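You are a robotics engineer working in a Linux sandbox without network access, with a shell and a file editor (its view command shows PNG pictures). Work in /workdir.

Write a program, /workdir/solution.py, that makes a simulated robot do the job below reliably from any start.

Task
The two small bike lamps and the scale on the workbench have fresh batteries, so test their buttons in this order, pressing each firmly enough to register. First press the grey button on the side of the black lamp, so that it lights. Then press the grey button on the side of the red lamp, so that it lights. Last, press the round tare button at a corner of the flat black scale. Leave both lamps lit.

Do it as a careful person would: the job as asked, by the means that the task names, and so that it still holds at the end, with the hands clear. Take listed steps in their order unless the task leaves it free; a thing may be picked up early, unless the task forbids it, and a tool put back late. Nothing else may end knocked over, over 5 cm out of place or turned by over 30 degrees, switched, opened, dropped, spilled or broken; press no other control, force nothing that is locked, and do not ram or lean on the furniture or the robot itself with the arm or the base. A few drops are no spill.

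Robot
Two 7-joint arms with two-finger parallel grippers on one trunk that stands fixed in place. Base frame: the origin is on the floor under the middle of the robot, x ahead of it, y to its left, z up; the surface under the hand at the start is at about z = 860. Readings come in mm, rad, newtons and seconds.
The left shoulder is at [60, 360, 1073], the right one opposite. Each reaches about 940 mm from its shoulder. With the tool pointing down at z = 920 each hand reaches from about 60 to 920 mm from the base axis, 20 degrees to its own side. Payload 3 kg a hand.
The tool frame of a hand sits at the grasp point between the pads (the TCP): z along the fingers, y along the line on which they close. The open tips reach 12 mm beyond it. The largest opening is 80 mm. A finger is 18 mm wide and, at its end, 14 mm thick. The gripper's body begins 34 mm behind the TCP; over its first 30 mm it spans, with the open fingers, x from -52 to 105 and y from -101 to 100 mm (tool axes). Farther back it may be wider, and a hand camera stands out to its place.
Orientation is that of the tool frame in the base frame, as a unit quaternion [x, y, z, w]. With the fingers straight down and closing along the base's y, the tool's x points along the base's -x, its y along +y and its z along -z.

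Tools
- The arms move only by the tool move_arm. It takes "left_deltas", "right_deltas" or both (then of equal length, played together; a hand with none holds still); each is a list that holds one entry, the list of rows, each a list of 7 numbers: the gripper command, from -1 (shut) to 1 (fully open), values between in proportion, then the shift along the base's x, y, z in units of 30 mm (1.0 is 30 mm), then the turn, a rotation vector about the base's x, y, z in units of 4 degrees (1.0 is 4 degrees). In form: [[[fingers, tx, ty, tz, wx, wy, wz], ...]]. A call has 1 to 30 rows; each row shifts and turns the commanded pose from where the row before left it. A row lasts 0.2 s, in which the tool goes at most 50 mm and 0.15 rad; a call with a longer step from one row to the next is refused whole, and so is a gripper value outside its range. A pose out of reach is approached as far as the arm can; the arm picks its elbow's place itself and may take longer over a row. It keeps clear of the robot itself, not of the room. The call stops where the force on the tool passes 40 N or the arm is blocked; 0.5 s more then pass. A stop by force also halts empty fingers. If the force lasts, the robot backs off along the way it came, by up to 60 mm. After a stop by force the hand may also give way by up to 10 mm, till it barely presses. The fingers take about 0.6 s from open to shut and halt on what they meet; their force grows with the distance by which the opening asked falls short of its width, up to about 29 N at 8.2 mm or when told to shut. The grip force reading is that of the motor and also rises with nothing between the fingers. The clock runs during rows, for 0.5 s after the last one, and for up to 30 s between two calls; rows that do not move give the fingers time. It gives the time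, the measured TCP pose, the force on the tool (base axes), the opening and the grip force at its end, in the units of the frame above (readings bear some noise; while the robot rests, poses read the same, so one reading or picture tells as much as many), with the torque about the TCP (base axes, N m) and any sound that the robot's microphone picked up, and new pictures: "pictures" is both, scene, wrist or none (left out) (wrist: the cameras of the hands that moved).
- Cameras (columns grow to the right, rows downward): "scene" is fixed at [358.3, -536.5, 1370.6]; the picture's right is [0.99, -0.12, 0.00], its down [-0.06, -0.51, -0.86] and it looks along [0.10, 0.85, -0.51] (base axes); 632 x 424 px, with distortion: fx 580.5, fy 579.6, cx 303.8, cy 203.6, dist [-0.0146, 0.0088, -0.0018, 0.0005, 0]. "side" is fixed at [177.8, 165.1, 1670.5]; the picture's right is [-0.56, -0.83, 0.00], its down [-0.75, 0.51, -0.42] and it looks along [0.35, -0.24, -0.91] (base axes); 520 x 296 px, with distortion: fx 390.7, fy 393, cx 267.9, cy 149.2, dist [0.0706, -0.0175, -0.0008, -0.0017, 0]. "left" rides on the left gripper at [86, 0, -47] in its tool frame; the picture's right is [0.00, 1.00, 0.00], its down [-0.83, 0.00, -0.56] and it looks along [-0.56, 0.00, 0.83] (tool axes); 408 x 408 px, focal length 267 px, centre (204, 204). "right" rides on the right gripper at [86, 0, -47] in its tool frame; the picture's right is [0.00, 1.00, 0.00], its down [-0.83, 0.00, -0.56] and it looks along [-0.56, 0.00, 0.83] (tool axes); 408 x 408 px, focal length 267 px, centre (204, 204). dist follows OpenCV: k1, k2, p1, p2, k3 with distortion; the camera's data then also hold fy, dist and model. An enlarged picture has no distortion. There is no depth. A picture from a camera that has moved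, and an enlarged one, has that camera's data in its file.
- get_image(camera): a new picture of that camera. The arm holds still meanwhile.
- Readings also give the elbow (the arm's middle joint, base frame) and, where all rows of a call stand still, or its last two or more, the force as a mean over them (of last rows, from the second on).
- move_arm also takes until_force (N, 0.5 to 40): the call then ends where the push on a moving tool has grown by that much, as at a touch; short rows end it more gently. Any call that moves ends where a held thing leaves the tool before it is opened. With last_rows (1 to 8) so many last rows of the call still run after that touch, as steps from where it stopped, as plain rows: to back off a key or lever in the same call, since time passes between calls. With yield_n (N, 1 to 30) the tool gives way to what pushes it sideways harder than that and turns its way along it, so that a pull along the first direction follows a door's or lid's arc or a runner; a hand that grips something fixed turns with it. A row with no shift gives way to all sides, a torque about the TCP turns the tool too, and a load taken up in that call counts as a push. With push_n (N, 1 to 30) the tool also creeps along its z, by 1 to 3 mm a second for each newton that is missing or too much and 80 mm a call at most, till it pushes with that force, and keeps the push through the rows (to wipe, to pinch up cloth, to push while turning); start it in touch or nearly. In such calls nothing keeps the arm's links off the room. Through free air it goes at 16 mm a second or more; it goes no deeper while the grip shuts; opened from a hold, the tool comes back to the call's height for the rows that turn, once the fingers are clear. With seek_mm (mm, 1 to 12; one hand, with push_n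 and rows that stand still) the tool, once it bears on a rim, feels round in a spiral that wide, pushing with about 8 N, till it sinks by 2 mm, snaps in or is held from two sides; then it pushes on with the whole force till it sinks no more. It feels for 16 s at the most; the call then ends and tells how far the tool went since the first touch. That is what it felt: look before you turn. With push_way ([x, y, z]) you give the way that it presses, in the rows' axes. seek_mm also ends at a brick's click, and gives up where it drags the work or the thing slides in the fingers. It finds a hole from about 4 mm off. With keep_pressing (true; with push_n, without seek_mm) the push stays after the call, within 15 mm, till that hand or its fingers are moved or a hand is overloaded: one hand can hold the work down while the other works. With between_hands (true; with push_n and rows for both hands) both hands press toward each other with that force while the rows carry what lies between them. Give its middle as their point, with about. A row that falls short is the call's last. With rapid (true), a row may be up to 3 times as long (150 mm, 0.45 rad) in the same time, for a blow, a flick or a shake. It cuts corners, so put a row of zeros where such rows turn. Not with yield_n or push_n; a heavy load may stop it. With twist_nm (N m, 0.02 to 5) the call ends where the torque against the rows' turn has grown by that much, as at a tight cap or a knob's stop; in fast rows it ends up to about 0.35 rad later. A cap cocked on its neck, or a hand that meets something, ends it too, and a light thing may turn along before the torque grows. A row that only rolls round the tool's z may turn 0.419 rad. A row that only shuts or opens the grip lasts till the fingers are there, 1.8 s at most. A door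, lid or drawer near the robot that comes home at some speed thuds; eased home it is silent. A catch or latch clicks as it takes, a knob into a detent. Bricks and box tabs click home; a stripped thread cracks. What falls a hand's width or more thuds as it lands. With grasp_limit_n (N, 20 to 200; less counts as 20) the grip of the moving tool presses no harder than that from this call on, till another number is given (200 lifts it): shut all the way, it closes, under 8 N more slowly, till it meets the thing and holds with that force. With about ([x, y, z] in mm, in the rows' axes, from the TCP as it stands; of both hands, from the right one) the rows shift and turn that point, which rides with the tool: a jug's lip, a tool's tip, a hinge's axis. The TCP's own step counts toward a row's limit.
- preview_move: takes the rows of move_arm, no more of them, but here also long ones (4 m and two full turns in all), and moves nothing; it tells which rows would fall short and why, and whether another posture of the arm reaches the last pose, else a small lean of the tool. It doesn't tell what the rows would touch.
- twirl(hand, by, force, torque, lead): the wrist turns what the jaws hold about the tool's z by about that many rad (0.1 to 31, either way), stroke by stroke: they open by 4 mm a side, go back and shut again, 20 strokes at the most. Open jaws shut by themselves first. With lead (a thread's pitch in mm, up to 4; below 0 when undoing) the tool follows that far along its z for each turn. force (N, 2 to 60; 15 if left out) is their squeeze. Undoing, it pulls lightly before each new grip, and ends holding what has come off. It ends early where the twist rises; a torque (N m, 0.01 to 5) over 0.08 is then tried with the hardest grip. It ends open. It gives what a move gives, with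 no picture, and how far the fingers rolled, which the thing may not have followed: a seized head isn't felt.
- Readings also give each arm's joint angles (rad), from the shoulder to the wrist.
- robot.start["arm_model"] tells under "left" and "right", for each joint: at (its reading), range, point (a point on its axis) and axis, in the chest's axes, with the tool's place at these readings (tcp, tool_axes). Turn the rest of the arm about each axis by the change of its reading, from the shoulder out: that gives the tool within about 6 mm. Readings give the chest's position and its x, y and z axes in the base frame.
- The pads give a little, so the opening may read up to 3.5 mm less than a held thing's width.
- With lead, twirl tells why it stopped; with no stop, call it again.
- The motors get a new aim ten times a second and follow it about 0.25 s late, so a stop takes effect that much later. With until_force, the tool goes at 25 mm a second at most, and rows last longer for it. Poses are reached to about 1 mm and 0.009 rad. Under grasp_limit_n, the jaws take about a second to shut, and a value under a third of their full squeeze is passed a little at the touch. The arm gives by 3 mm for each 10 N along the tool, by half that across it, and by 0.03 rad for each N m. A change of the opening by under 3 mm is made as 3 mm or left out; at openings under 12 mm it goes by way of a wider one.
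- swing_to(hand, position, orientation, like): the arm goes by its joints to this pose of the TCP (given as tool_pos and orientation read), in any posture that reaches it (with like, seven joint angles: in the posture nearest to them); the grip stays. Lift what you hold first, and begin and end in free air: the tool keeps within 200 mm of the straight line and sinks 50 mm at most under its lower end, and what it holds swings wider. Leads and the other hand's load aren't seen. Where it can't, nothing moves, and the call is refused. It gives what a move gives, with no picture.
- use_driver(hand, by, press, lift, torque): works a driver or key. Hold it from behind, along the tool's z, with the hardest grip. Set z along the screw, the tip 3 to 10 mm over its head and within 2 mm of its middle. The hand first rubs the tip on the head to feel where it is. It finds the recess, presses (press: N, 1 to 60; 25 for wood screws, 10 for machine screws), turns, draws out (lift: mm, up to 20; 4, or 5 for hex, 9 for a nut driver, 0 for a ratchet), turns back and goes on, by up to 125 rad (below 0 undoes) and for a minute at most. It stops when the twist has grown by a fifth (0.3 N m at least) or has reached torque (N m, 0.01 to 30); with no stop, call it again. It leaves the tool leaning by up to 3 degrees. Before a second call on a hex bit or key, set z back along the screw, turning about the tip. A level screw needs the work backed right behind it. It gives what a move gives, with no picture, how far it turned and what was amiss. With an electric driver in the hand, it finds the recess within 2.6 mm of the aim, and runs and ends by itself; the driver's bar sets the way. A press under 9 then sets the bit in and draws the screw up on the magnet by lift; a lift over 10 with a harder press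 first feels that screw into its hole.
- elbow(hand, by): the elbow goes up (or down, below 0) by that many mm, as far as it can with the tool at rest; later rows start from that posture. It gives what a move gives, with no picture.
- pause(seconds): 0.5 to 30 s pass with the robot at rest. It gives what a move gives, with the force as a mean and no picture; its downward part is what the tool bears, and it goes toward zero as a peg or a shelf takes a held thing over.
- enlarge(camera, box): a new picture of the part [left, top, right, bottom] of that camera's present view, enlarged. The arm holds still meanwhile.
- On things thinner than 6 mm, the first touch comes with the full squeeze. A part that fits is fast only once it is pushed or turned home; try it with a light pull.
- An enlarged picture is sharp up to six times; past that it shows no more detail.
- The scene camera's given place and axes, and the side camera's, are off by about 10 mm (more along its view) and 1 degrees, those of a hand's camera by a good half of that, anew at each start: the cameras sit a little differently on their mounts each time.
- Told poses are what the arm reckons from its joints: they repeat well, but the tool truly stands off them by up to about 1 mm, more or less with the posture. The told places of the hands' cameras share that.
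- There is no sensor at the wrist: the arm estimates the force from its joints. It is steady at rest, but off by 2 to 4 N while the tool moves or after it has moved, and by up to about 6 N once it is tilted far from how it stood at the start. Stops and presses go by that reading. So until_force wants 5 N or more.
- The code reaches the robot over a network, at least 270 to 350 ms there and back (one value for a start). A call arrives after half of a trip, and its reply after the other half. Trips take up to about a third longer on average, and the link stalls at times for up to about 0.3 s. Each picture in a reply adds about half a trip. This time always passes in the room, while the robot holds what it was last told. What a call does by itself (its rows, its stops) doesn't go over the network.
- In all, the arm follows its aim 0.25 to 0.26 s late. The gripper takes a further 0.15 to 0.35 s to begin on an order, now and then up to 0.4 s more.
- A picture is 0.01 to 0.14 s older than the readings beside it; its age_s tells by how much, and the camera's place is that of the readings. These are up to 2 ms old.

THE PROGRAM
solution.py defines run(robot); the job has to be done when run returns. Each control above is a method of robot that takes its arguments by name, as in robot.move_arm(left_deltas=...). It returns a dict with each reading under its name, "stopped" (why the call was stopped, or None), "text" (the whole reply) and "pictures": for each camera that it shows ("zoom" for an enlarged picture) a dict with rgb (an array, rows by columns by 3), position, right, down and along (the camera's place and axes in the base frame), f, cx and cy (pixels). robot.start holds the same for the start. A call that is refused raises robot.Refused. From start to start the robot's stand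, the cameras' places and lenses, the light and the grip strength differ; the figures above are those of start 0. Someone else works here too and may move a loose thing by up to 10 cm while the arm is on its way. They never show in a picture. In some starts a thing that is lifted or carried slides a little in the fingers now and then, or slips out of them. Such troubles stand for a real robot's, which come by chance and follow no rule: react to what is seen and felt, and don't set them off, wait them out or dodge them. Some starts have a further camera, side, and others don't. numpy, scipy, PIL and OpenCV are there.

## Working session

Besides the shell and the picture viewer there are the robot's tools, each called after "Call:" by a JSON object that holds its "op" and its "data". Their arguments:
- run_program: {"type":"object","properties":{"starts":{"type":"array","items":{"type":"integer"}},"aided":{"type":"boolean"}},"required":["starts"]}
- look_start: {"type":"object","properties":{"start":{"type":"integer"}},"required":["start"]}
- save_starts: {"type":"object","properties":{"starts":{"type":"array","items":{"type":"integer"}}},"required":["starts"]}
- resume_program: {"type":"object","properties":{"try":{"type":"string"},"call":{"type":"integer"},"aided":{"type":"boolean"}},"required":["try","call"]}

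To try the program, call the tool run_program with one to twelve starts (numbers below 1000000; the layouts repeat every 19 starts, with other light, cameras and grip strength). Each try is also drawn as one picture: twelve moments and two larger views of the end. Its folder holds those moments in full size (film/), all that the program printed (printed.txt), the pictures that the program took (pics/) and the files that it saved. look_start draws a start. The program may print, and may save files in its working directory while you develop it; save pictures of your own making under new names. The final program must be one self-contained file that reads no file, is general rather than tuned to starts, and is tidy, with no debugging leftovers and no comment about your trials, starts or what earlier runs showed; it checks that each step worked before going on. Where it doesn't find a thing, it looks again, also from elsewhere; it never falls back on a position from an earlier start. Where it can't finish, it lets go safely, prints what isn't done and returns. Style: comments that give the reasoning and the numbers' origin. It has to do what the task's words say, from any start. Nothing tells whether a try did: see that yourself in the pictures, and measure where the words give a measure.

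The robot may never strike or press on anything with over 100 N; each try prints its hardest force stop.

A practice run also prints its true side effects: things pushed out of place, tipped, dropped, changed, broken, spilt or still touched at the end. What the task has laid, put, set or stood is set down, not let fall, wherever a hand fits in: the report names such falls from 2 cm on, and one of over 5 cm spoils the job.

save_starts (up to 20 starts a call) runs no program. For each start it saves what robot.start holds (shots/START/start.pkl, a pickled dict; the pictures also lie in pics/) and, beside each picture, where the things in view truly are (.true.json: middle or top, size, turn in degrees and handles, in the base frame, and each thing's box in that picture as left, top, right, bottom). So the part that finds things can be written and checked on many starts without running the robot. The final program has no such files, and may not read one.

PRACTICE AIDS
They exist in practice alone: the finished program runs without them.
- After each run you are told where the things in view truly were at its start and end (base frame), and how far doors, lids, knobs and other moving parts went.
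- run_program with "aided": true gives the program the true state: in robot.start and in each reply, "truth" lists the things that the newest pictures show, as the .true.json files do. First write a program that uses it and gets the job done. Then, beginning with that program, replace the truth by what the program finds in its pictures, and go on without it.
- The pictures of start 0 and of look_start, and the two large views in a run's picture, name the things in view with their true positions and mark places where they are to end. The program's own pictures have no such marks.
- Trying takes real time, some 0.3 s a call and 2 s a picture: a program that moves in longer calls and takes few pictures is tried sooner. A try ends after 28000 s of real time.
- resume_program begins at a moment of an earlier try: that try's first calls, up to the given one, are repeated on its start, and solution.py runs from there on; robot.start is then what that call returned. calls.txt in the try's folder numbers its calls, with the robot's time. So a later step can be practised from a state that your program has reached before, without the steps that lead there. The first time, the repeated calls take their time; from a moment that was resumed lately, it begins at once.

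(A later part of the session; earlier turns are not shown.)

View /workdir/view/m0.png

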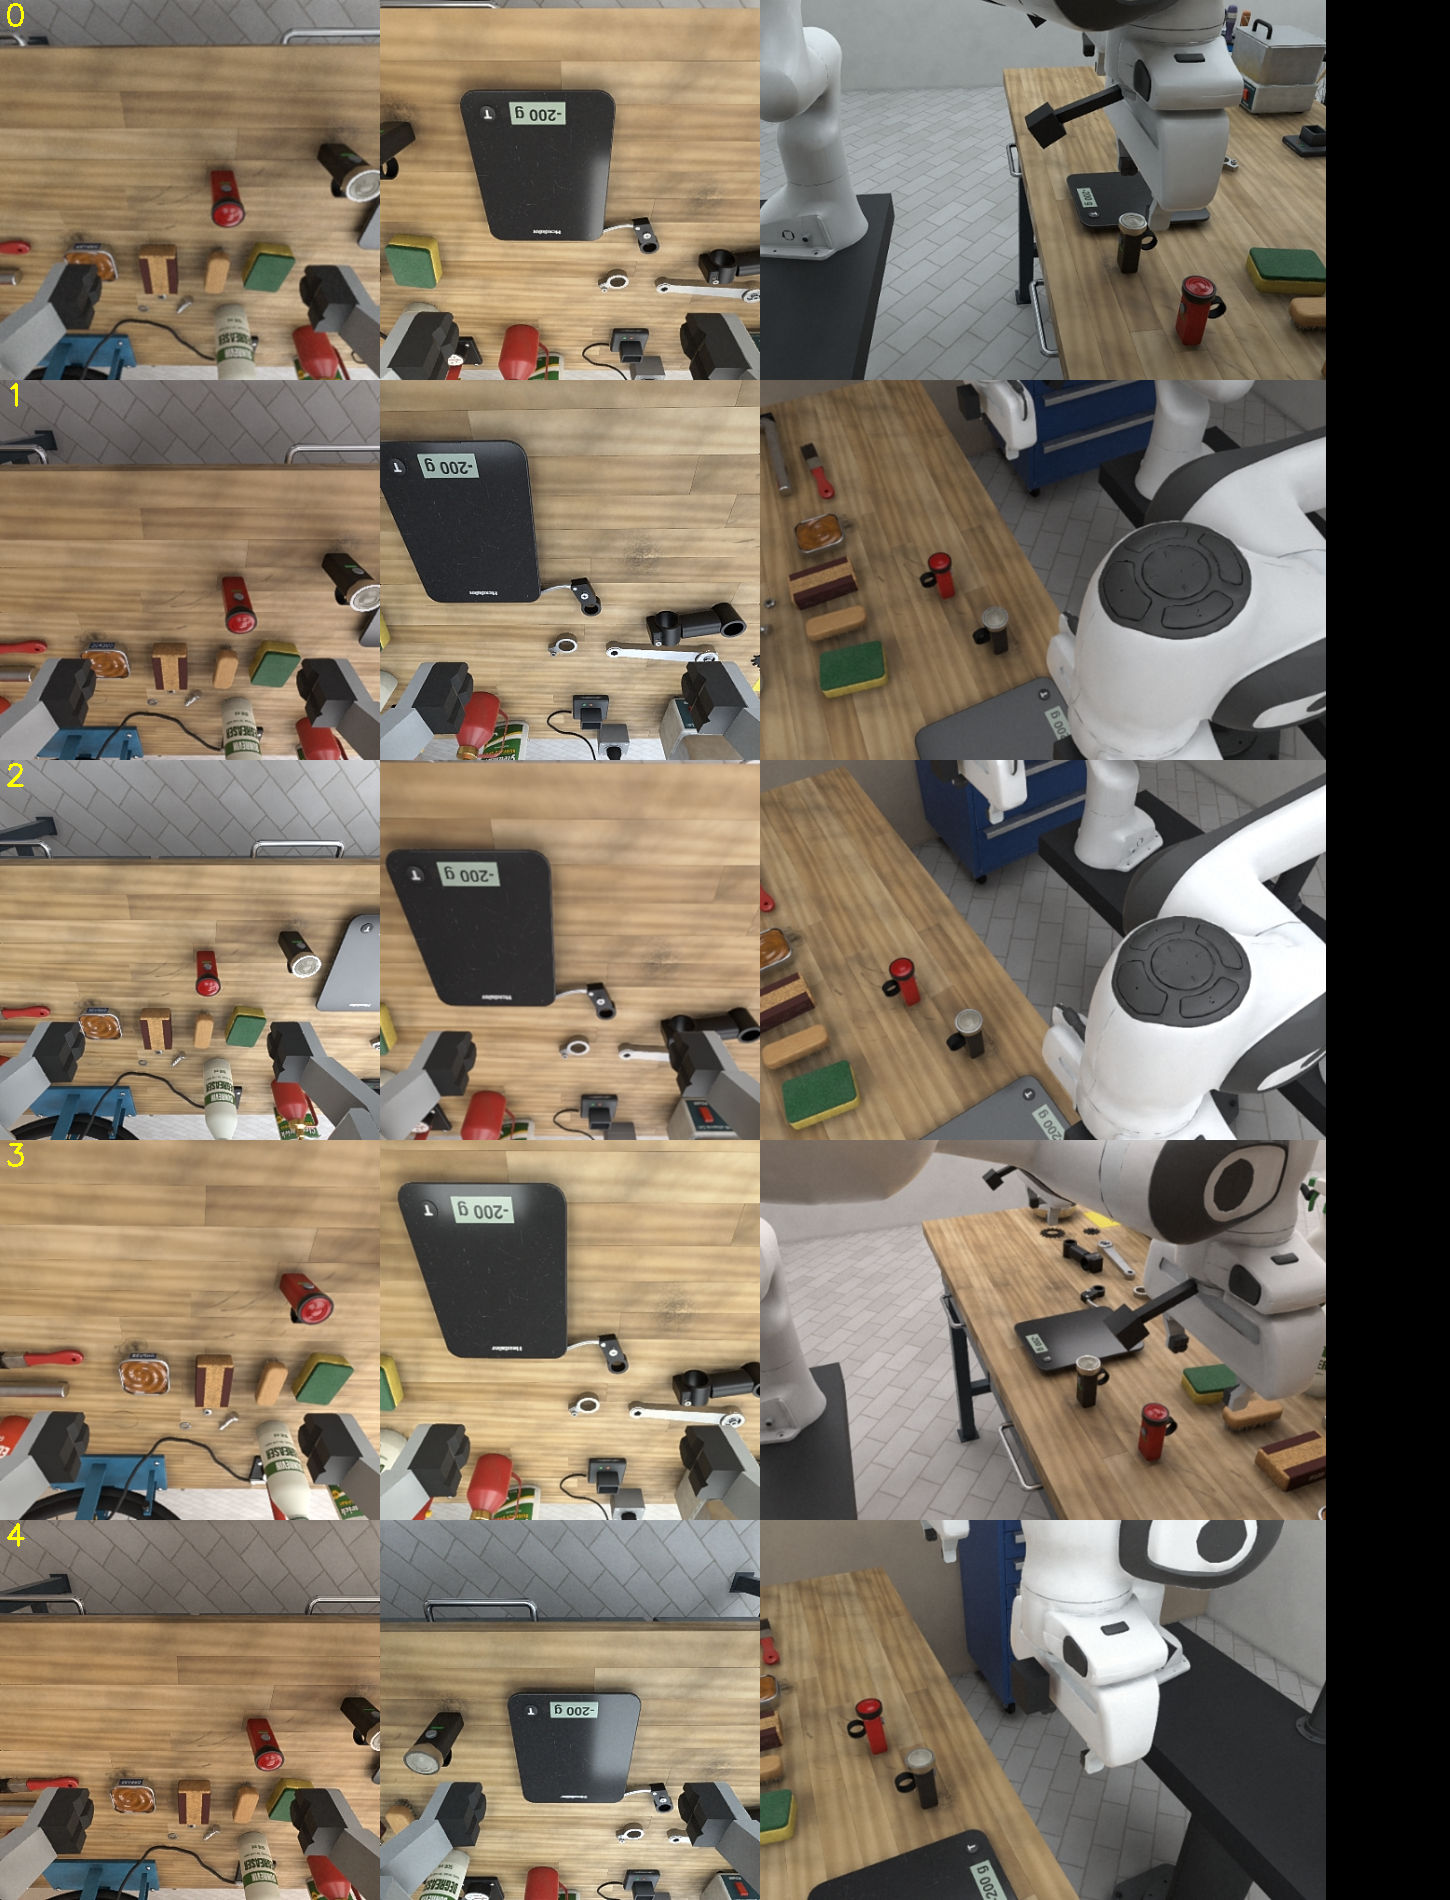

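View /workdir/view/m1.png

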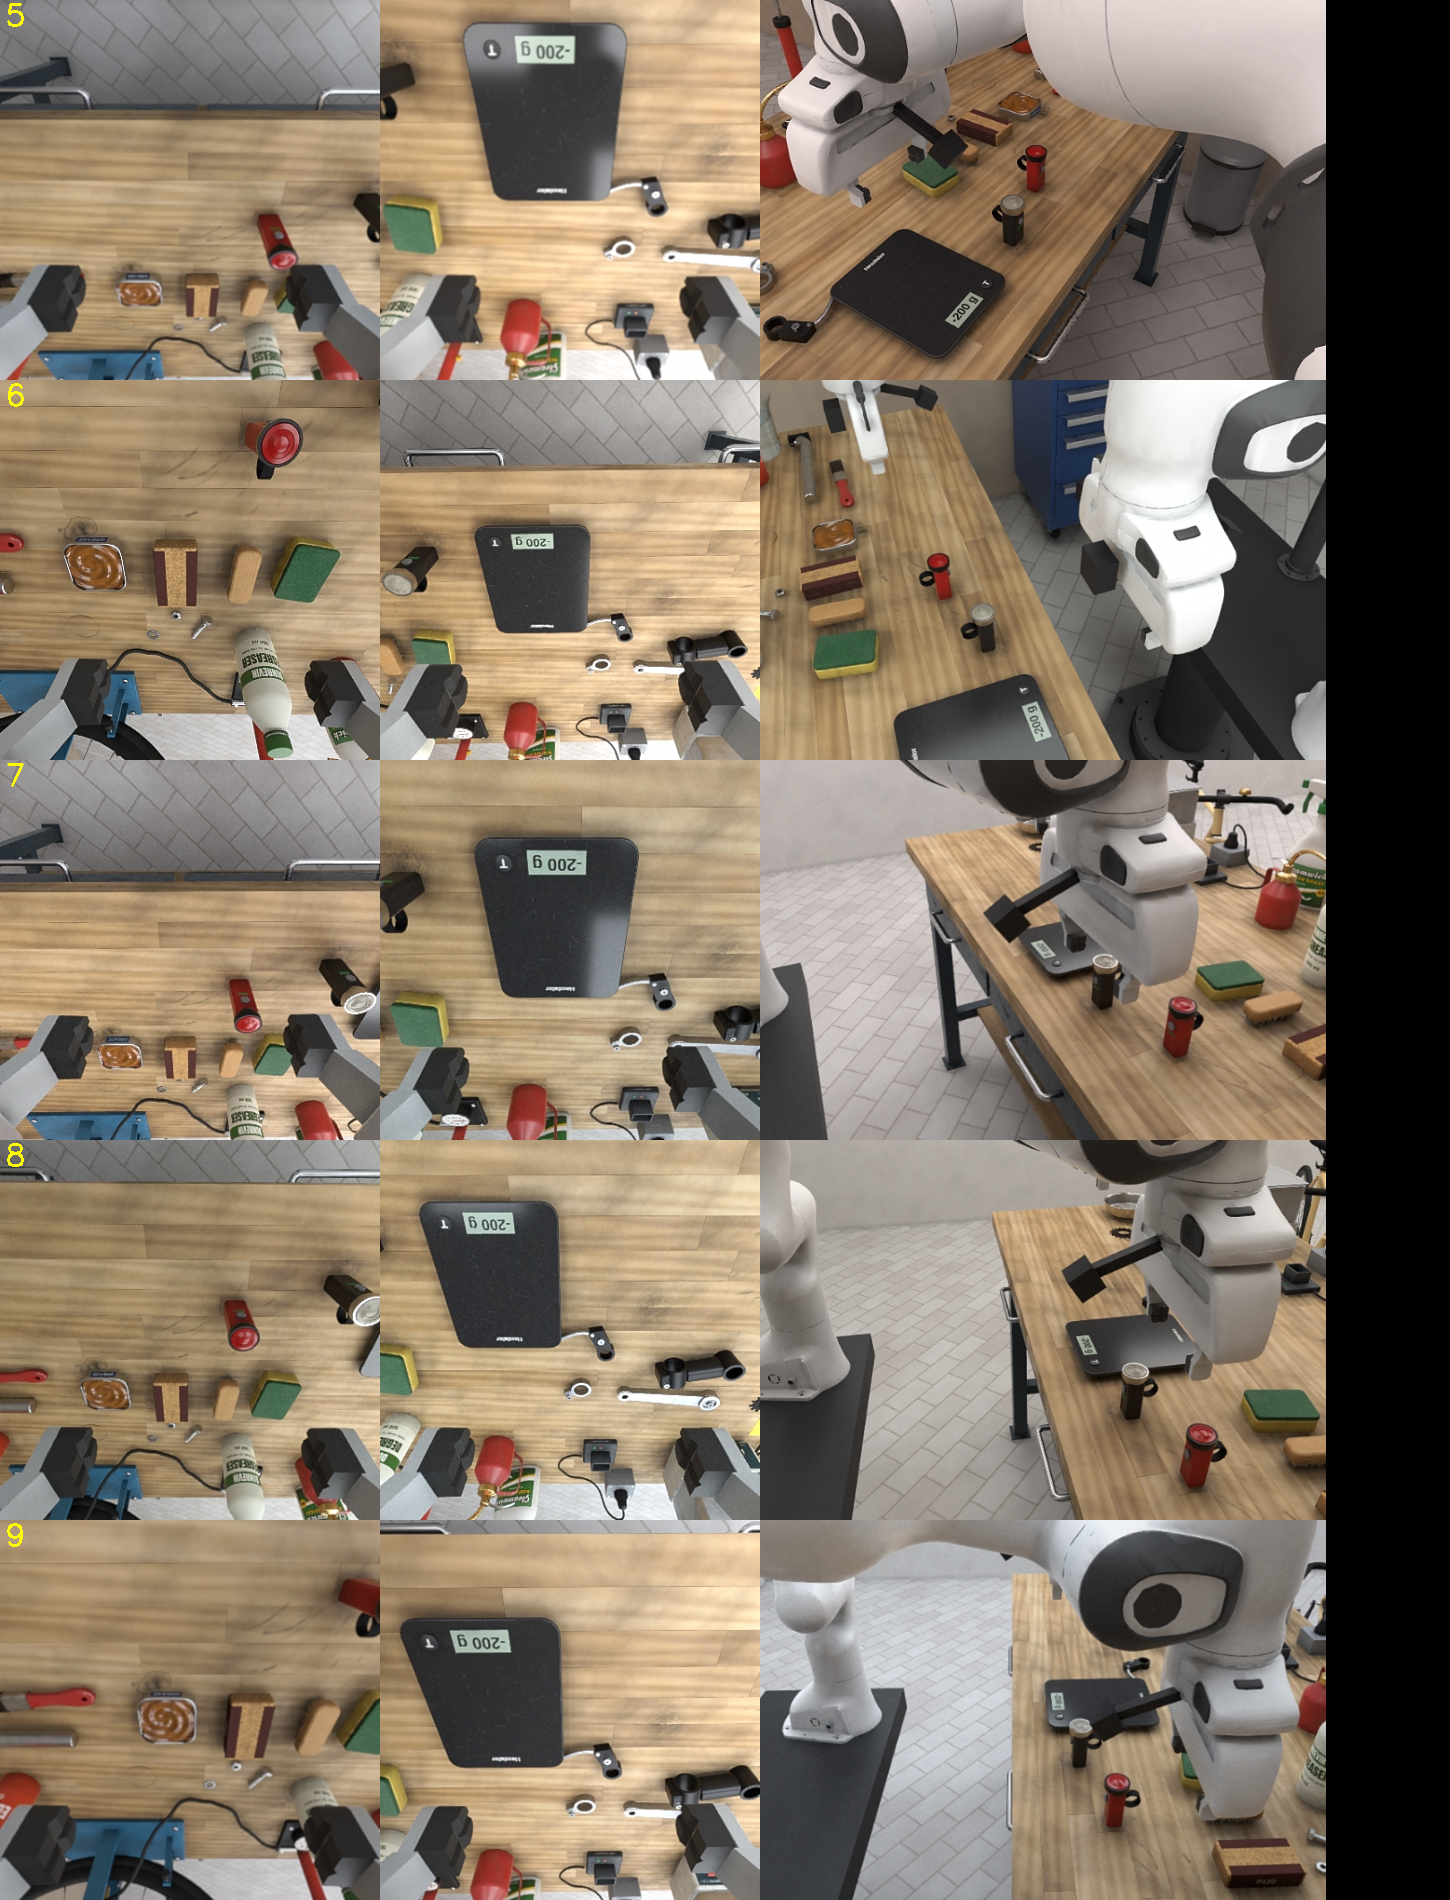

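```bash
cd /workdir; mkdir -p dev; cat > dev/base.py <<'E'
import numpy as np, cv2, pickle
from scipy.spatial.transform import Rotation as Rot

def unit(v):
    v=np.asarray(v,float); return v/np.linalg.norm(v)
def frame(z,x):
    z=unit(z); x=np.asarray(x,float); x=unit(x-z*(x@z)); return np.column_stack([x,np.cross(z,x),z])
class Bot:
    def __init__(s,robot):
        s.r=robot; s.last=robot.start; s.grip={'left':1.,'right':1.}; s.n=0
    def pose(s,h):
        return np.array(s.last[h+'_tool_pos'],float), Rot.from_quat(s.last[h+'_orientation']).as_matrix()
    def rows(s,h,p,R=None,grip=None,step=35.,turn=0.12):
        p0,R0=s.pose(h)
        if grip is not None: s.grip[h]=grip
        d=np.asarray(p,float)-p0
        w=np.zeros(3) if R is None else Rot.from_matrix(R@R0.T).as_rotvec()
        n=int(max(1,np.ceil(np.linalg.norm(d)/step),np.ceil(np.linalg.norm(w)/turn)))
        return [[s.grip[h],*(d/n/30),*(np.degrees(w)/n/4)]]*n
    def go(s,h,p,R=None,grip=None,step=35.,turn=0.12,**kw):
        rows=s.rows(h,p,R,grip,step,turn)
        for i in range(0,len(rows),30):
            s.last=s.r.move_arm(**{h+'_deltas':[[list(map(float,r)) for r in rows[i:i+30]]]},**kw)
            if s.last['stopped']: break
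        p1,R1=s.pose(h)
        print('go',h,np.round(p,1),'->',p1,'rot err',None if R is None else round(np.degrees(Rot.from_matrix(R@R1.T).magnitude()),2),'F',s.last[h+'_wrist_force'],'open',s.last[h+'_opening'],s.last[h+'_grasp_force'],s.last['stopped'],s.last['clock'])
        return s.last
    def save(s,name,pic):
        pickle.dump(pic,open(name+'.pkl','wb'))
def truth(rep):
    T=rep['truth']
    return T
E
cat dev/base.py > solution.py; cat >> solution.py <<'E'
def look_from(b,h,target,dirv,dist,up):
    # camera optical axis along dirv
    a=unit(dirv)
    # tool: along = -0.563 x + 0.8265 z ; down = -0.8265 x - 0.563 z
    up=np.asarray(up,float); u=unit(up-a*(up@a))   # side on which the camera sits
    x=-0.563*a+0.8265*u; z=0.8265*a+0.563*u
    R=frame(z,x)
    cam=np.asarray(target)-a*dist
    return cam-R@np.array([86,0,-47.]),R
def run(robot):
    b=Bot(robot)
    print(robot.start['truth'] if 'truth' in robot.start else None)
    D=frame([0,0,-1],[-1,0,0])
    b.go('right',[520,-90,1010],D)
    r=robot.get_image(camera='right'); print(r['text'])
    r=robot.enlarge(camera='right',box=[120,120,290,290]); print(r['text']); print({k:(v if k!='rgb' else v.shape) for k,v in r['pictures']['zoom'].items()})
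    b.go('right',[480,50,1000],D)
    r=robot.get_image(camera='right')
    r=robot.enlarge(camera='right',box=[130,150,280,300])
    # side view of red lamp
    R=frame([0,0,-1],[0,-1,0])
    b.go('right',[560,-200,1060],R)
    b.go('right',[615,-230,930],R)
    r=robot.get_image(camera='right')
    r=robot.enlarge(camera='right',box=[140,230,270,360])
    R=frame([0,.7,-.7],[0,-1,0])
    b.go('right',[615,-230,960],D)
    b.go('left',[600,165,1000],D)
    r=robot.get_image(camera='left')
    r=robot.enlarge(camera='left',box=[130,50,280,200])
E
```

```text
(no output)
```

Call:
{"op": "run_program", "data": {"starts": [0], "aided": true}}

```text
start 0: the program ran to its end; ended at 19 s after 14 calls; force stops 0; side effects: none; picture: runs/002_start0/film.png
truly, at the start (base frame, mm): front lamp button middle [555.0, 50.0, 912.0], slid to -0.0 (shut 0.0, open 2.0); rear lamp button middle [595.0, -90.0, 912.0], slid to -0.0 (shut 0.0, open 2.0); kitchen scale tare button middle [544.0, 165.0, 879.0], slid to -0.0 (shut 0.0, open 2.0); rear bike lamp middle [619.0, -90.0, 904.0], turned -90.0 degrees; kitchen scale middle [630.0, 220.0, 869.0], turned -90.0 degrees; front bike lamp middle [579.0, 50.0, 904.0], turned -90.0 degrees; brake lever arm middle [725.0, 307.0, 867.0], turned to -0.0 degrees (shut 0.0, open 32.0); brake lever screw middle [723.0, 369.0, 881.0], turned to 0.0 degrees (shut -720.0, open 760.0); brake lever middle [738.0, 373.0, 868.0], turned -164.0 degrees; cleaning brush middle [795.0, -90.0, 877.0], turned -5.0 degrees; sanding block middle [800.0, -190.0, 875.0], turned 0.0 degrees; sponge middle [790.0, 0.0, 876.0]; rack clamp bolt middle [859.0, 316.0, 879.0], turned to 0.0 degrees (shut -720.0, open 760.0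); rack clamp middle [849.0, 332.0, 867.0], turned -60.0 degrees; stem bolt middle [799.0, 483.0, 905.0], turned to 0.0 degrees (shut -720.0, open 760.0); grease tin middle [785.0, -310.0, 871.0], turned -90.0 degrees
truly, at the end (base frame, mm): front lamp button middle [555.0, 50.0, 912.0], slid to -0.0 (shut 0.0, open 2.0); rear lamp button middle [595.0, -90.0, 912.0], slid to -0.0 (shut 0.0, open 2.0); kitchen scale tare button middle [544.0, 165.0, 879.0], slid to -0.0 (shut 0.0, open 2.0); kitchen scale middle [630.0, 220.0, 869.0], turned -90.0 degrees; rear bike lamp middle [619.0, -90.0, 904.0], turned -90.0 degrees; front bike lamp middle [579.0, 50.0, 904.0], turned -90.0 degrees; sanding block middle [800.0, -190.0, 875.0], turned 0.0 degrees; grease tin middle [785.0, -310.0, 871.0], turned -90.0 degrees; brake lever arm middle [725.0, 307.0, 867.0], turned to -0.0 degrees (shut 0.0, open 32.0); cleaning brush middle [795.0, -90.0, 877.0], turned -5.0 degrees; brake lever middle [738.0, 373.0, 868.0], turned -164.0 degrees; sponge middle [790.0, 0.0, 876.0]; tube drawer middle [641.0, 80.0, 734.0], slid to 0.0 (shut 0.0, open 340.0); nut middle [895.0, -195.0, 864.0], turned 10.0 degrees; paint brush middle [755.0, -510.0, 868.0], turned -86.0 degrees; rag drawer middle [641.0, -460.0, 734.0], slid to 0.0 (shut 0.0, open 340.0)
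truly, parts that move: front lamp button slides from 0 (shut) to 2 (open) mm: -0 at the start, -0 to -0 on the way, -0 at the end; rear lamp button slides from 0 (shut) to 2 (open) mm: -0 at the start, -0 to -0 on the way, -0 at the end; kitchen scale tare button slides from 0 (shut) to 2 (open) mm: -0 at the start, -0 to -0 on the way, -0 at the end; brake lever arm turns from 0 (shut) to 32 (open) degrees: -0 at the start, -0 to -0 on the way, -0 at the end; brake lever screw turns from -720 (shut) to 760 (open) degrees: 0 at the start, 0 to 0 on the way, 0 at the end; rack clamp bolt turns from -720 (shut) to 760 (open) degrees: 0 at the start, 0 to 0 on the way, 0 at the end; stem bolt turns from -720 (shut) to 760 (open) degrees: 0 at the start, 0 to 0 on the way, 0 at the end; tube drawer slides from 0 (shut) to 340 (open) mm: 0 at the start, 0 to 0 on the way, 0 at the end
es': 'turns', 'axis': [0.01, -0.02, 1.0], 'pivot': [714.0, 355.0, 868.0], 'now': -0.0, 'shut_open': [0.0, 32.0]}, {'name': 'brake lever screw', 'centre': [723.0, 369.0, 881.0], 'moves': 'turns', 'axis': [-0.01, 0.02, -1.0], 'pivot': [723.0, 369.0, 876.0], 'now': 0.0, 'shut_open': [-720.0, 760.0]}, {'name': 'brake lever', 'centre': [738.0, 373.0, 868.0], 'size': [67.0, 35.0, 16.0], 'yaw': -164.0, 'tilt': 1, 'foot_top_z': [860.0, 877.0]}, {'name': 'cleaning brush', 'centre': [795.0, -90.0, 877.0], 'size': [95.0, 36.0, 34.0], 'yaw': -5.0, 'tilt': 0, 'foot_top_z': [860.0, 894.0]}, {'name': 'sanding block', 'centre': [800.0, -190.0, 875.0], 'size': [110.0, 62.0, 30.0], 'yaw': 0.0, 'tilt': 0, 'foot_top_z': [860.0, 890.0]}, {'name': 'sponge', 'centre': [790.0, 0.0, 876.0], 'corners': [[839.0, 22.0, 863.0], [751.0, 37.0, 863.0], [741.0, -22.0, 877.0], [829.0, -37.0, 889.0]], 'top_z': 892.0}, {'name': 'rack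 clamp bolt', 'centre': [859.0, 316.0, 879.0], 'moves': 'turns', 'axis': [0.0, 0.0, -1.0], 'pivot': [859.0, 316.0, 874.0], 'now': 0.0, 'shut_open': [-720.0, 760.0]}, {'name': 'rack clamp', 'centre': [849.0, 332.0, 867.0], 'size': [55.0, 38.0, 14.0], 'yaw': -60.0, 'tilt': 0, 'foot_top_z': [860.0, 874.0]}, {'name': 'stem bolt', 'centre': [799.0, 483.0, 905.0], 'moves': 'turns', 'axis': [0.0, 0.0, -1.0], 'pivot': [799.0, 483.0, 900.0], 'now': 0.0, 'shut_open': [-720.0, 760.0]}, {'name': 'grease tin', 'centre': [785.0, -310.0, 871.0], 'size': [85.0, 85.0, 22.0], 'yaw': -90.0, 'tilt': 0, 'foot_top_z': [860.0, 882.0]}]
go right [ 520  -90 1010] -> [ 519.7  -90.1 1009.2] rot err 0.11 F [-0.9, -0.6, 0.9] open 79.9 0.1 None 1.5
taken
2.40 times; it has an f, cx and cy of its own
{'position': array([ 433.7,  -90.8, 1056.5]), 'right': array([-2.e-04,  1.e+00,  0.e+00]), 'down': array([8.266e-01, 2.000e-04, 5.628e-01]), 'along': array([ 5.628e-01,  1.000e-04, -8.266e-01]), 'f': 640.0, 'cx': 201.6, 'cy': 201.6, 'age_s': 0.041, 'rgb': (408, 408, 3)}
go right [ 480   50 1000] -> [ 480.5   50.2 1001.5] rot err 0.11 F [0.2, -1.1, 0.5] open 79.9 0.0 None 4.3
go right [ 560 -200 1060] -> [ 560.2 -201.  1059.8] rot err 0.36 F [-0.8, 1.1, 0.4] open 79.9 0.0 None 8.9
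go right [ 615 -230  930] -> [ 615.4 -229.8  929.7] rot err 0.16 F [-0.2, -0.4, 0.2] open 79.9 0.1 None 11.0
go right [ 615 -230  960] -> [ 615.1 -229.5  960.7] rot err 0.38 F [0.1, -0.2, -0.6] open 79.9 0.1 None 15.8
go left [ 600  165 1000] -> [600.4 164.9 999.5] rot err 0.23 F [-0.1, -0.2, 1.0] open 79.9 0.0 None 17.6
```

```bash
cd /workdir; ls runs/002_start0 runs/002_start0/*/; cat runs/002_start0/calls.txt | cut -c1-200; python3 - <<'E'
import cv2,glob,numpy as np
fs=sorted(f for f in glob.glob('runs/002_start0/pics/*.png') if '000_' not in f)
print(fs)
ims=[cv2.imread(f) for f in fs]
ims=[cv2.resize(i,(408,408)) for i in ims]
cv2.imwrite('view/a.png',np.vstack([np.hstack(ims[0::2]),np.hstack(ims[1::2])]))
E
```

```text
runs/002_start0:
calls.txt
film
film.png
pics
printed.txt
solution.py

runs/002_start0/film/:
00_0s.png
01_0s.png
02_5s.png
03_5s.png
04_5s.png
05_11s.png
06_11s.png
07_18s.png
08_18s.png
09_18s.png
10_19s.png
11_19s.png

runs/002_start0/pics/:
000_left.json
000_left.png
000_right.json
000_right.png
000_scene.json
000_scene.png
000_side.json
000_side.png
002_right.json
002_right.png
003_zoom.json
003_zoom.png
005_right.json
005_right.png
006_zoom.json
006_zoom.png
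011_right.json
011_right.png
012_zoom.json
012_zoom.png
016_left.json
016_left.png
017_zoom.json
017_zoom.png
1 1.5 s move_arm
2 1.8 s get_image
3 2.4 s enlarge
4 4.3 s move_arm
5 4.7 s get_image
6 5.2 s enlarge
7 8.9 s move_arm
8 11.0 s move_arm
9 11.3 s get_image
10 11.8 s enlarge
11 15.8 s move_arm
12 17.6 s move_arm
13 18.0 s get_image
14 18.5 s enlarge
['runs/002_start0/pics/002_right.png', 'runs/002_start0/pics/003_zoom.png', 'runs/002_start0/pics/005_right.png', 'runs/002_start0/pics/006_zoom.png', 'runs/002_start0/pics/011_right.png', 'runs/002_start0/pics/012_zoom.png', 'runs/002_start0/pics/016_left.png', 'runs/002_start0/pics/017_zoom.png']
```

View /workdir/view/a.png

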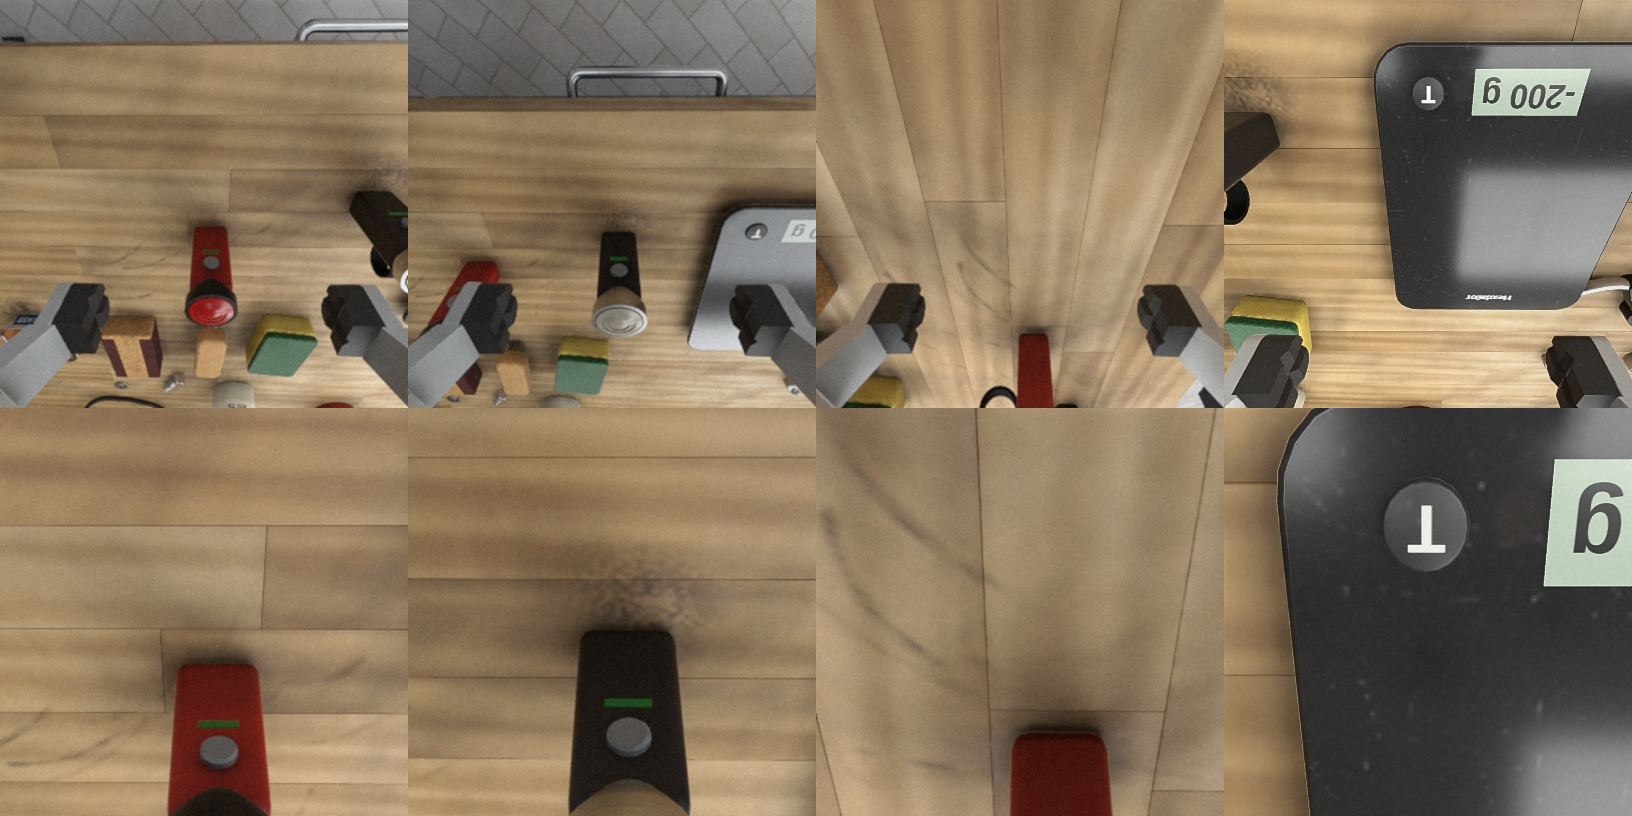

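```bash
cd /workdir; cat >> dev/base.py <<'E'
def look_from(target,dirv,dist,up):
    a=unit(dirv)
    up=np.asarray(up,float); u=unit(up-a*(up@a))   # side on which the camera sits
    x=-0.563*a+0.8265*u; z=0.8265*a+0.563*u
    R=frame(z,x)
    cam=np.asarray(target)-a*dist
    return cam-R@np.array([86,0,-47.]),R
def project(pic,P):
    d=np.asarray(P,float)-pic['position']
    z=d@pic['along']
    return np.stack([pic['cx']+pic['f']*(d@pic['right'])/z,pic['cy']+pic.get('fy',pic['f'])*(d@pic['down'])/z],-1)
def zoom_at(robot,cam,P,size):
    pic=robot.get_image(camera=cam)['pictures'][cam]
    c=project(pic,P); half=size/2*pic['f']/((np.asarray(P)-pic['position'])@pic['along'])
    H,W=pic['rgb'].shape[:2]
    box=[int(max(0,c[0]-half)),int(max(0,c[1]-half)),int(min(W,c[0]+half)),int(min(H,c[1]+half))]
    return robot.enlarge(camera=cam,box=box)['pictures']['zoom']
E
cat dev/base.py > solution.py; cat >> solution.py <<'E'
def run(robot):
    b=Bot(robot)
    L=np.array([615,-90,905.])
    p,R=look_from(L+[0,0,10],[0,1,0],220,[0,0,-1])
    b.go('right',p+[0,-30,120],R)
    b.go('right',p,R)
    zoom_at(robot,'right',L,125)
    p2,R2=look_from(L+[0,0,10],[0,1,0],220,[0,0,-1])
    b.go('right',p+[0,-30,150],R)
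    D=frame([0,0,-1],[0,-1,0])
    b.go('right',[615,-130,1100],D)
    p,R=look_from([610,-90,948],[0,0,-1],200,[0,-1,0])
    b.go('right',p,R)
    zoom_at(robot,'right',[615,-90,940],100)
    # fingers seen by the other hand
    b.go('right',[500,-130,1080],D)
    p,R=look_from([500,-130,1100],[0,-1,0],300,[0,0,-1])
    b.go('left',p,R)
    zoom_at(robot,'left',[500,-130,1100],150)
    b.go('right',[500,-130,1080],frame([0,0,-1],[-1,0,0]),grip=-1)
    zoom_at(robot,'left',[500,-130,1110],250)
    zoom_at(robot,'left',[500,-130,1090],100)
    robot.get_image(camera='right')
    b.go('right',[500,-130,1080],D,grip=-1)
    zoom_at(robot,'left',[500,-130,1090],100)
E
```

```text
(no output)
```

Call:
{"op": "run_program", "data": {"starts": [0]}}

```text
start 0: the program ran to its end; ended at 33 s after 22 calls; force stops 0; side effects: none; picture: runs/003_start0/film.png
truly, at the start (base frame, mm): front lamp button middle [555.0, 50.0, 912.0], slid to -0.0 (shut 0.0, open 2.0); rear lamp button middle [595.0, -90.0, 912.0], slid to -0.0 (shut 0.0, open 2.0); kitchen scale tare button middle [544.0, 165.0, 879.0], slid to -0.0 (shut 0.0, open 2.0); rear bike lamp middle [619.0, -90.0, 904.0], turned -90.0 degrees; kitchen scale middle [630.0, 220.0, 869.0], turned -90.0 degrees; front bike lamp middle [579.0, 50.0, 904.0], turned -90.0 degrees; brake lever arm middle [725.0, 307.0, 867.0], turned to -0.0 degrees (shut 0.0, open 32.0); brake lever screw middle [723.0, 369.0, 881.0], turned to 0.0 degrees (shut -720.0, open 760.0); brake lever middle [738.0, 373.0, 868.0], turned -164.0 degrees; cleaning brush middle [795.0, -90.0, 877.0], turned -5.0 degrees; sanding block middle [800.0, -190.0, 875.0], turned 0.0 degrees; sponge middle [790.0,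 0.0, 876.0]; rack clamp bolt middle [859.0, 316.0, 879.0], turned to 0.0 degrees (shut -720.0, open 760.0); rack clamp middle [849.0, 332.0, 867.0], turned -60.0 degrees; stem bolt middle [799.0, 483.0, 905.0], turned to 0.0 degrees (shut -720.0, open 760.0); grease tin middle [785.0, -310.0, 871.0], turned -90.0 degrees
truly, at the end (base frame, mm): front lamp button middle [555.0, 50.0, 912.0], slid to -0.0 (shut 0.0, open 2.0); rear lamp button middle [595.0, -90.0, 912.0], slid to -0.0 (shut 0.0, open 2.0); kitchen scale tare button middle [544.0, 165.0, 879.0], slid to -0.0 (shut 0.0, open 2.0); rear bike lamp middle [619.0, -90.0, 904.0], turned -90.0 degrees; front bike lamp middle [579.0, 50.0, 904.0], turned -90.0 degrees; kitchen scale middle [630.0, 220.0, 869.0], turned -90.0 degrees; cleaning brush middle [795.0, -90.0, 877.0], turned -5.0 degrees; sanding block middle [800.0, -190.0, 875.0], turned 0.0 degrees; sponge middle [790.0, 0.0, 876.0]; grease tin middle [785.0, -310.0, 871.0], turned -90.0 degrees; brake lever arm middle [725.0, 307.0, 867.0], turned to -0.0 degrees (shut 0.0, open 32.0); tube drawer middle [641.0, 80.0, 734.0], slid to 0.0 (shut 0.0, open 340.0)
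truly, parts that move: front lamp button slides from 0 (shut) to 2 (open) mm: -0 at the start, -0 to -0 on the way, -0 at the end; rear lamp button slides from 0 (shut) to 2 (open) mm: -0 at the start, -0 to -0 on the way, -0 at the end; kitchen scale tare button slides from 0 (shut) to 2 (open) mm: -0 at the start, -0 to -0 on the way, -0 at the end; brake lever arm turns from 0 (shut) to 32 (open) degrees: -0 at the start, -0 to -0 on the way, -0 at the end; brake lever screw turns from -720 (shut) to 760 (open) degrees: 0 at the start, 0 to 0 on the way, 0 at the end; rack clamp bolt turns from -720 (shut) to 760 (open) degrees: 0 at the start, 0 to 0 on the way, 0 at the end; stem bolt turns from -720 (shut) to 760 (open) degrees: 0 at the start, 0 to 0 on the way, 0 at the end; rag drawer slides from 0 (shut) to 340 (open) mm: 0 at the start, 0 to 0 on the way, 0 at the end
go right [ 615.  -252.7 1079.6] -> [ 614.1 -253.1 1078.9] rot err 0.31 F [1.5, -0.3, -1.1] open 79.9 0.1 None 3.8
go right [ 615.  -222.7  959.6] -> [ 615.7 -223.   960.5] rot err 0.35 F [1.1, -0.8, -0.5] open 79.9 0.0 None 5.5
go right [ 615.  -252.7 1109.6] -> [ 615.4 -251.9 1109.6] rot err 0.37 F [1.2, -1.1, -1.0] open 79.9 0.0 None 8.3
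go right [ 615 -130 1100] -> [ 614.9 -131.4 1099.7] rot err 0.49 F [-0.9, -0.7, 0.2] open 79.9 0.1 None 11.1
go right [ 610.   -45.4 1060.7] -> [ 610.1  -45.1 1060.2] rot err 0.33 F [-0.7, -0.8, 2.0] open 79.9 0.1 None 13.1
go right [ 500 -130 1080] -> [ 500.7 -128.5 1079.6] rot err 0.46 F [-0.7, -0.1, 0.8] open 79.9 0.2 None 16.8
go left [ 500.    82.7 1144.6] -> [ 501.3   83.1 1145.9] rot err 0.26 F [1.3, 0.2, 1.4] open 79.9 0.0 None 20.6
go right [ 500 -130 1080] -> [ 501.1 -130.  1079.8] rot err 0.56 F [1.1, -0.3, 1.7] open 0.0 20.6 None 25.2
go right [ 500 -130 1080] -> [ 499.4 -130.9 1080.4] rot err 0.3 F [0.1, 0.3, 0.9] open 0.0 20.5 None 32.0
```

```bash
cd /workdir; cat > dev/mont.py <<'E'
import cv2,glob,numpy as np,sys
def mont(fs,out,cols=4,size=408):
    ims=[]
    for f in fs:
        i=cv2.imread(f); s=size/max(i.shape[:2]); i=cv2.resize(i,None,fx=s,fy=s,interpolation=cv2.INTER_CUBIC if s>1 else cv2.INTER_AREA)
        t=np.zeros((size,size,3),np.uint8); t[:i.shape[0],:i.shape[1]]=i[:size,:size]
        cv2.putText(t,'/'.join(f.split('/')[-3::2])[:40],(3,14),0,.45,(0,255,255),1)
        ims.append(t)
    while len(ims)%cols: ims.append(np.zeros_like(ims[0]))
    cv2.imwrite(out,np.vstack([np.hstack(ims[i:i+cols]) for i in range(0,len(ims),cols)]))
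if __name__=='__main__':
    mont(sys.argv[4:],sys.argv[1],int(sys.argv[2]),int(sys.argv[3]))
E
python3 dev/mont.py view/a.png 3 560 runs/003_start0/pics/*zoom.png; ls runs/003_start0/pics/*png
```

```text
runs/003_start0/pics/000_left.png
runs/003_start0/pics/000_right.png
runs/003_start0/pics/000_scene.png
runs/003_start0/pics/000_side.png
runs/003_start0/pics/004_right.png
runs/003_start0/pics/005_zoom.png
runs/003_start0/pics/010_right.png
runs/003_start0/pics/011_zoom.png
runs/003_start0/pics/015_left.png
runs/003_start0/pics/016_zoom.png
runs/003_start0/pics/019_left.png
runs/003_start0/pics/020_zoom.png
runs/003_start0/pics/021_left.png
runs/003_start0/pics/022_zoom.png
runs/003_start0/pics/023_right.png
runs/003_start0/pics/026_left.png
runs/003_start0/pics/027_zoom.png
```

View /workdir/view/a.png

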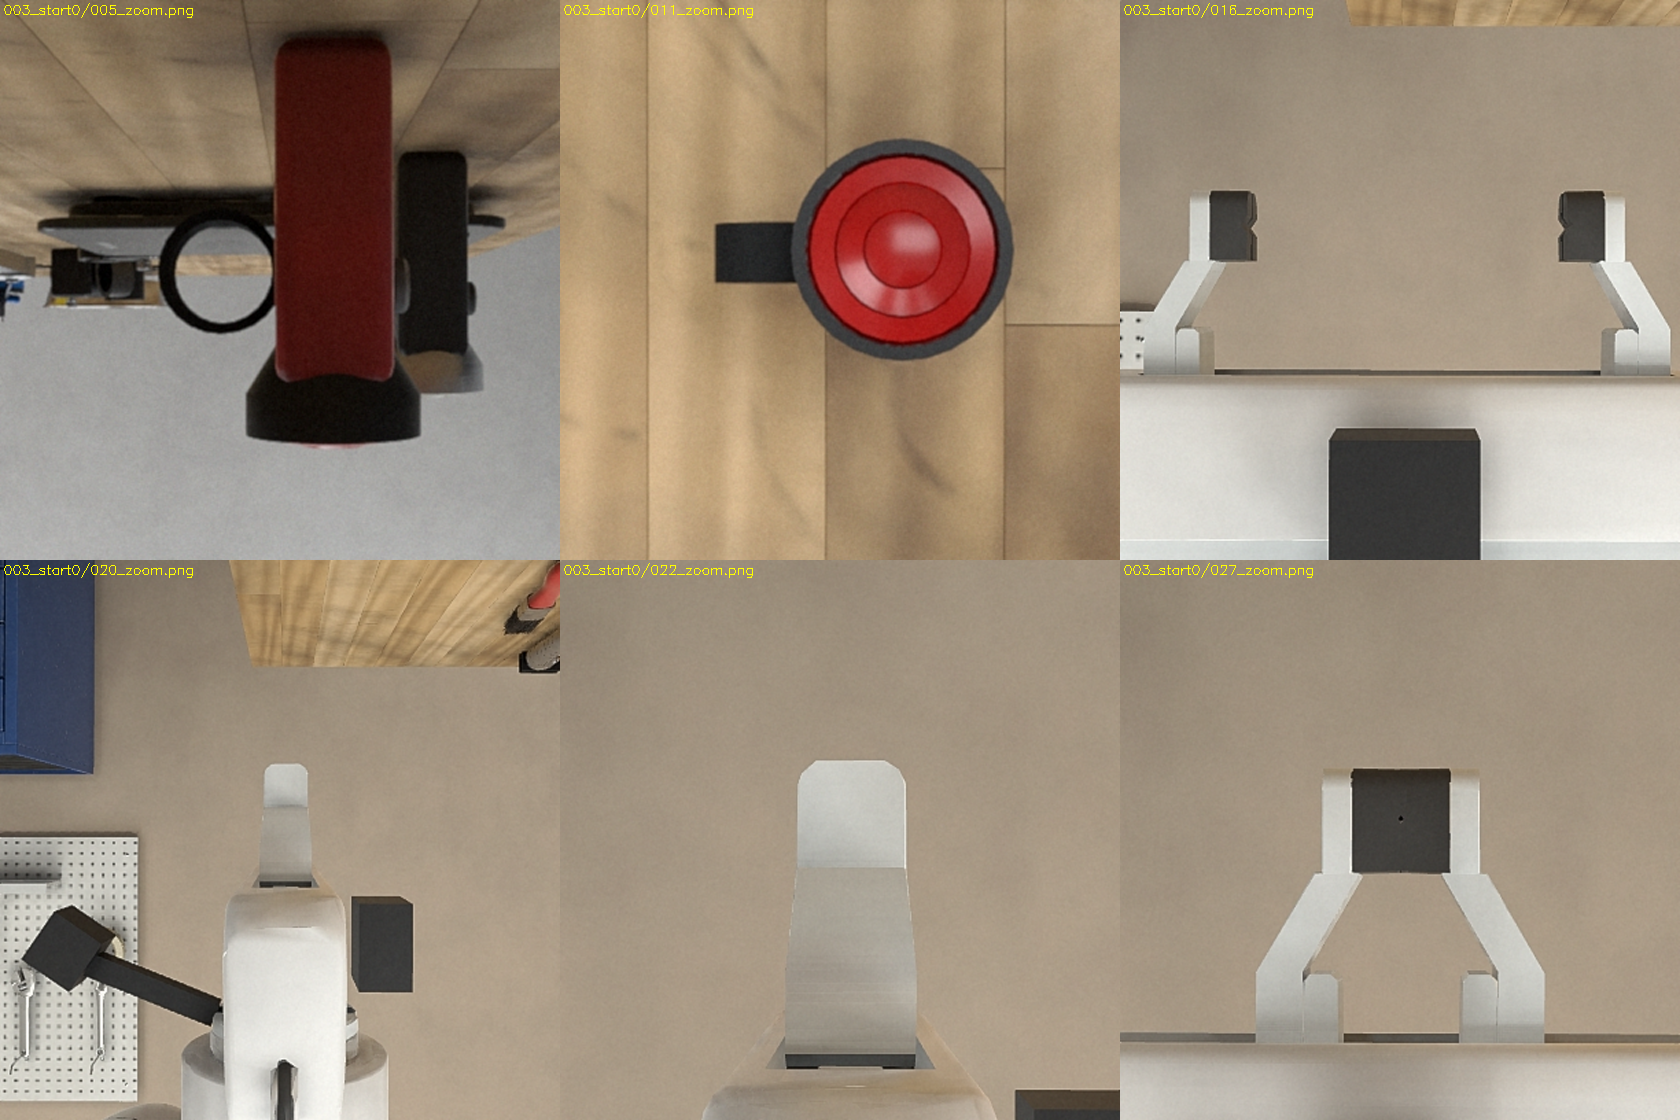

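```bash
cd /workdir; cat dev/base.py > solution.py; cat >> solution.py <<'E'
def tr(rep,name):
    for t in rep['truth'] if isinstance(rep['truth'],list) else rep['truth']['things']:
        if t['name']==name: return t
def show(b,robot,h):
    r=robot.get_image(camera=h)
    T=r['truth']; T=T if isinstance(T,list) else T['things']
    print('   truth',r['clock'] if 'clock' in r else '',[(t['name'],t['centre'],t.get('yaw'),t.get('now')) for t in T if t['name'].startswith(('front','rear','kitchen'))])
    return r
def run(robot):
    b=Bot(robot)
    D=frame([0,0,-1],[-1,0,0])
    home={h:b.pose(h)[0] for h in ('left','right')}
    for h,name,side in (('left','front',1),('right','rear',-1)):
        t=tr(robot.start,name+' bike lamp'); c=np.array(t['centre'])
        b.go(h,[c[0]-60,c[1],1040],D)
        r=show(b,robot,h); t=tr(r,name+' bike lamp'); c=np.array(t['centre'])
        zoom_at(robot,h,c,130)
        a=np.radians(t['yaw']+90); u=np.array([np.cos(a),np.sin(a),0]); v=np.cross([0,0,1],u)
        R=frame([0,0,-1],side*v)
        g=c+1.5*u
        b.go(h,[g[0],g[1],1000],R)
        r=show(b,robot,h); t=tr(r,name+' bike lamp'); c=np.array(t['centre'])
        a=np.radians(t['yaw']+90); u=np.array([np.cos(a),np.sin(a),0]); v=np.cross([0,0,1],u)
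        R=frame([0,0,-1],side*v)
        g=c+1.5*u
        b.go(h,[g[0],g[1],970],R)
        show(b,robot,h)
        b.go(h,[g[0],g[1],918],R,until_force=8)
        show(b,robot,h)
        b.go(h,b.pose(h)[0],None,grip=0.1,grasp_limit_n=20)
        print(b.last['text'])
        show(b,robot,h)
        b.go(h,b.pose(h)[0],None,grip=1)
        print(b.last['text'])
        show(b,robot,h)
        b.go(h,[g[0],g[1],1000],R)
        show(b,robot,h)
        b.go(h,[c[0]-60,c[1],1040],D)
        zoom_at(robot,h,c,130)
        b.go(h,home[h],D)
    h='left'
    c=np.array(tr(robot.start,'kitchen scale tare button')['centre'])
    b.go(h,c+[0,0,100],D,grip=-1)
    r=show(b,robot,h); c=np.array(tr(r,'kitchen scale tare button')['centre'])
    b.go(h,c+[0,0,30],D)
    r=show(b,robot,h); c=np.array(tr(r,'kitchen scale tare button')['centre'])
    b.go(h,c+[0,0,20],D)
    b.go(h,c+[0,0,4],D,step=1.5,until_force=10)
    print(b.last['text'])
    show(b,robot,h)
    b.go(h,c+[0,0,100],D)
    print(b.last['text'])
    show(b,robot,h)
    robot.pause(seconds=2)
    show(b,robot,h)
    b.go(h,home[h],D)
E
```

```text
(no output)
```

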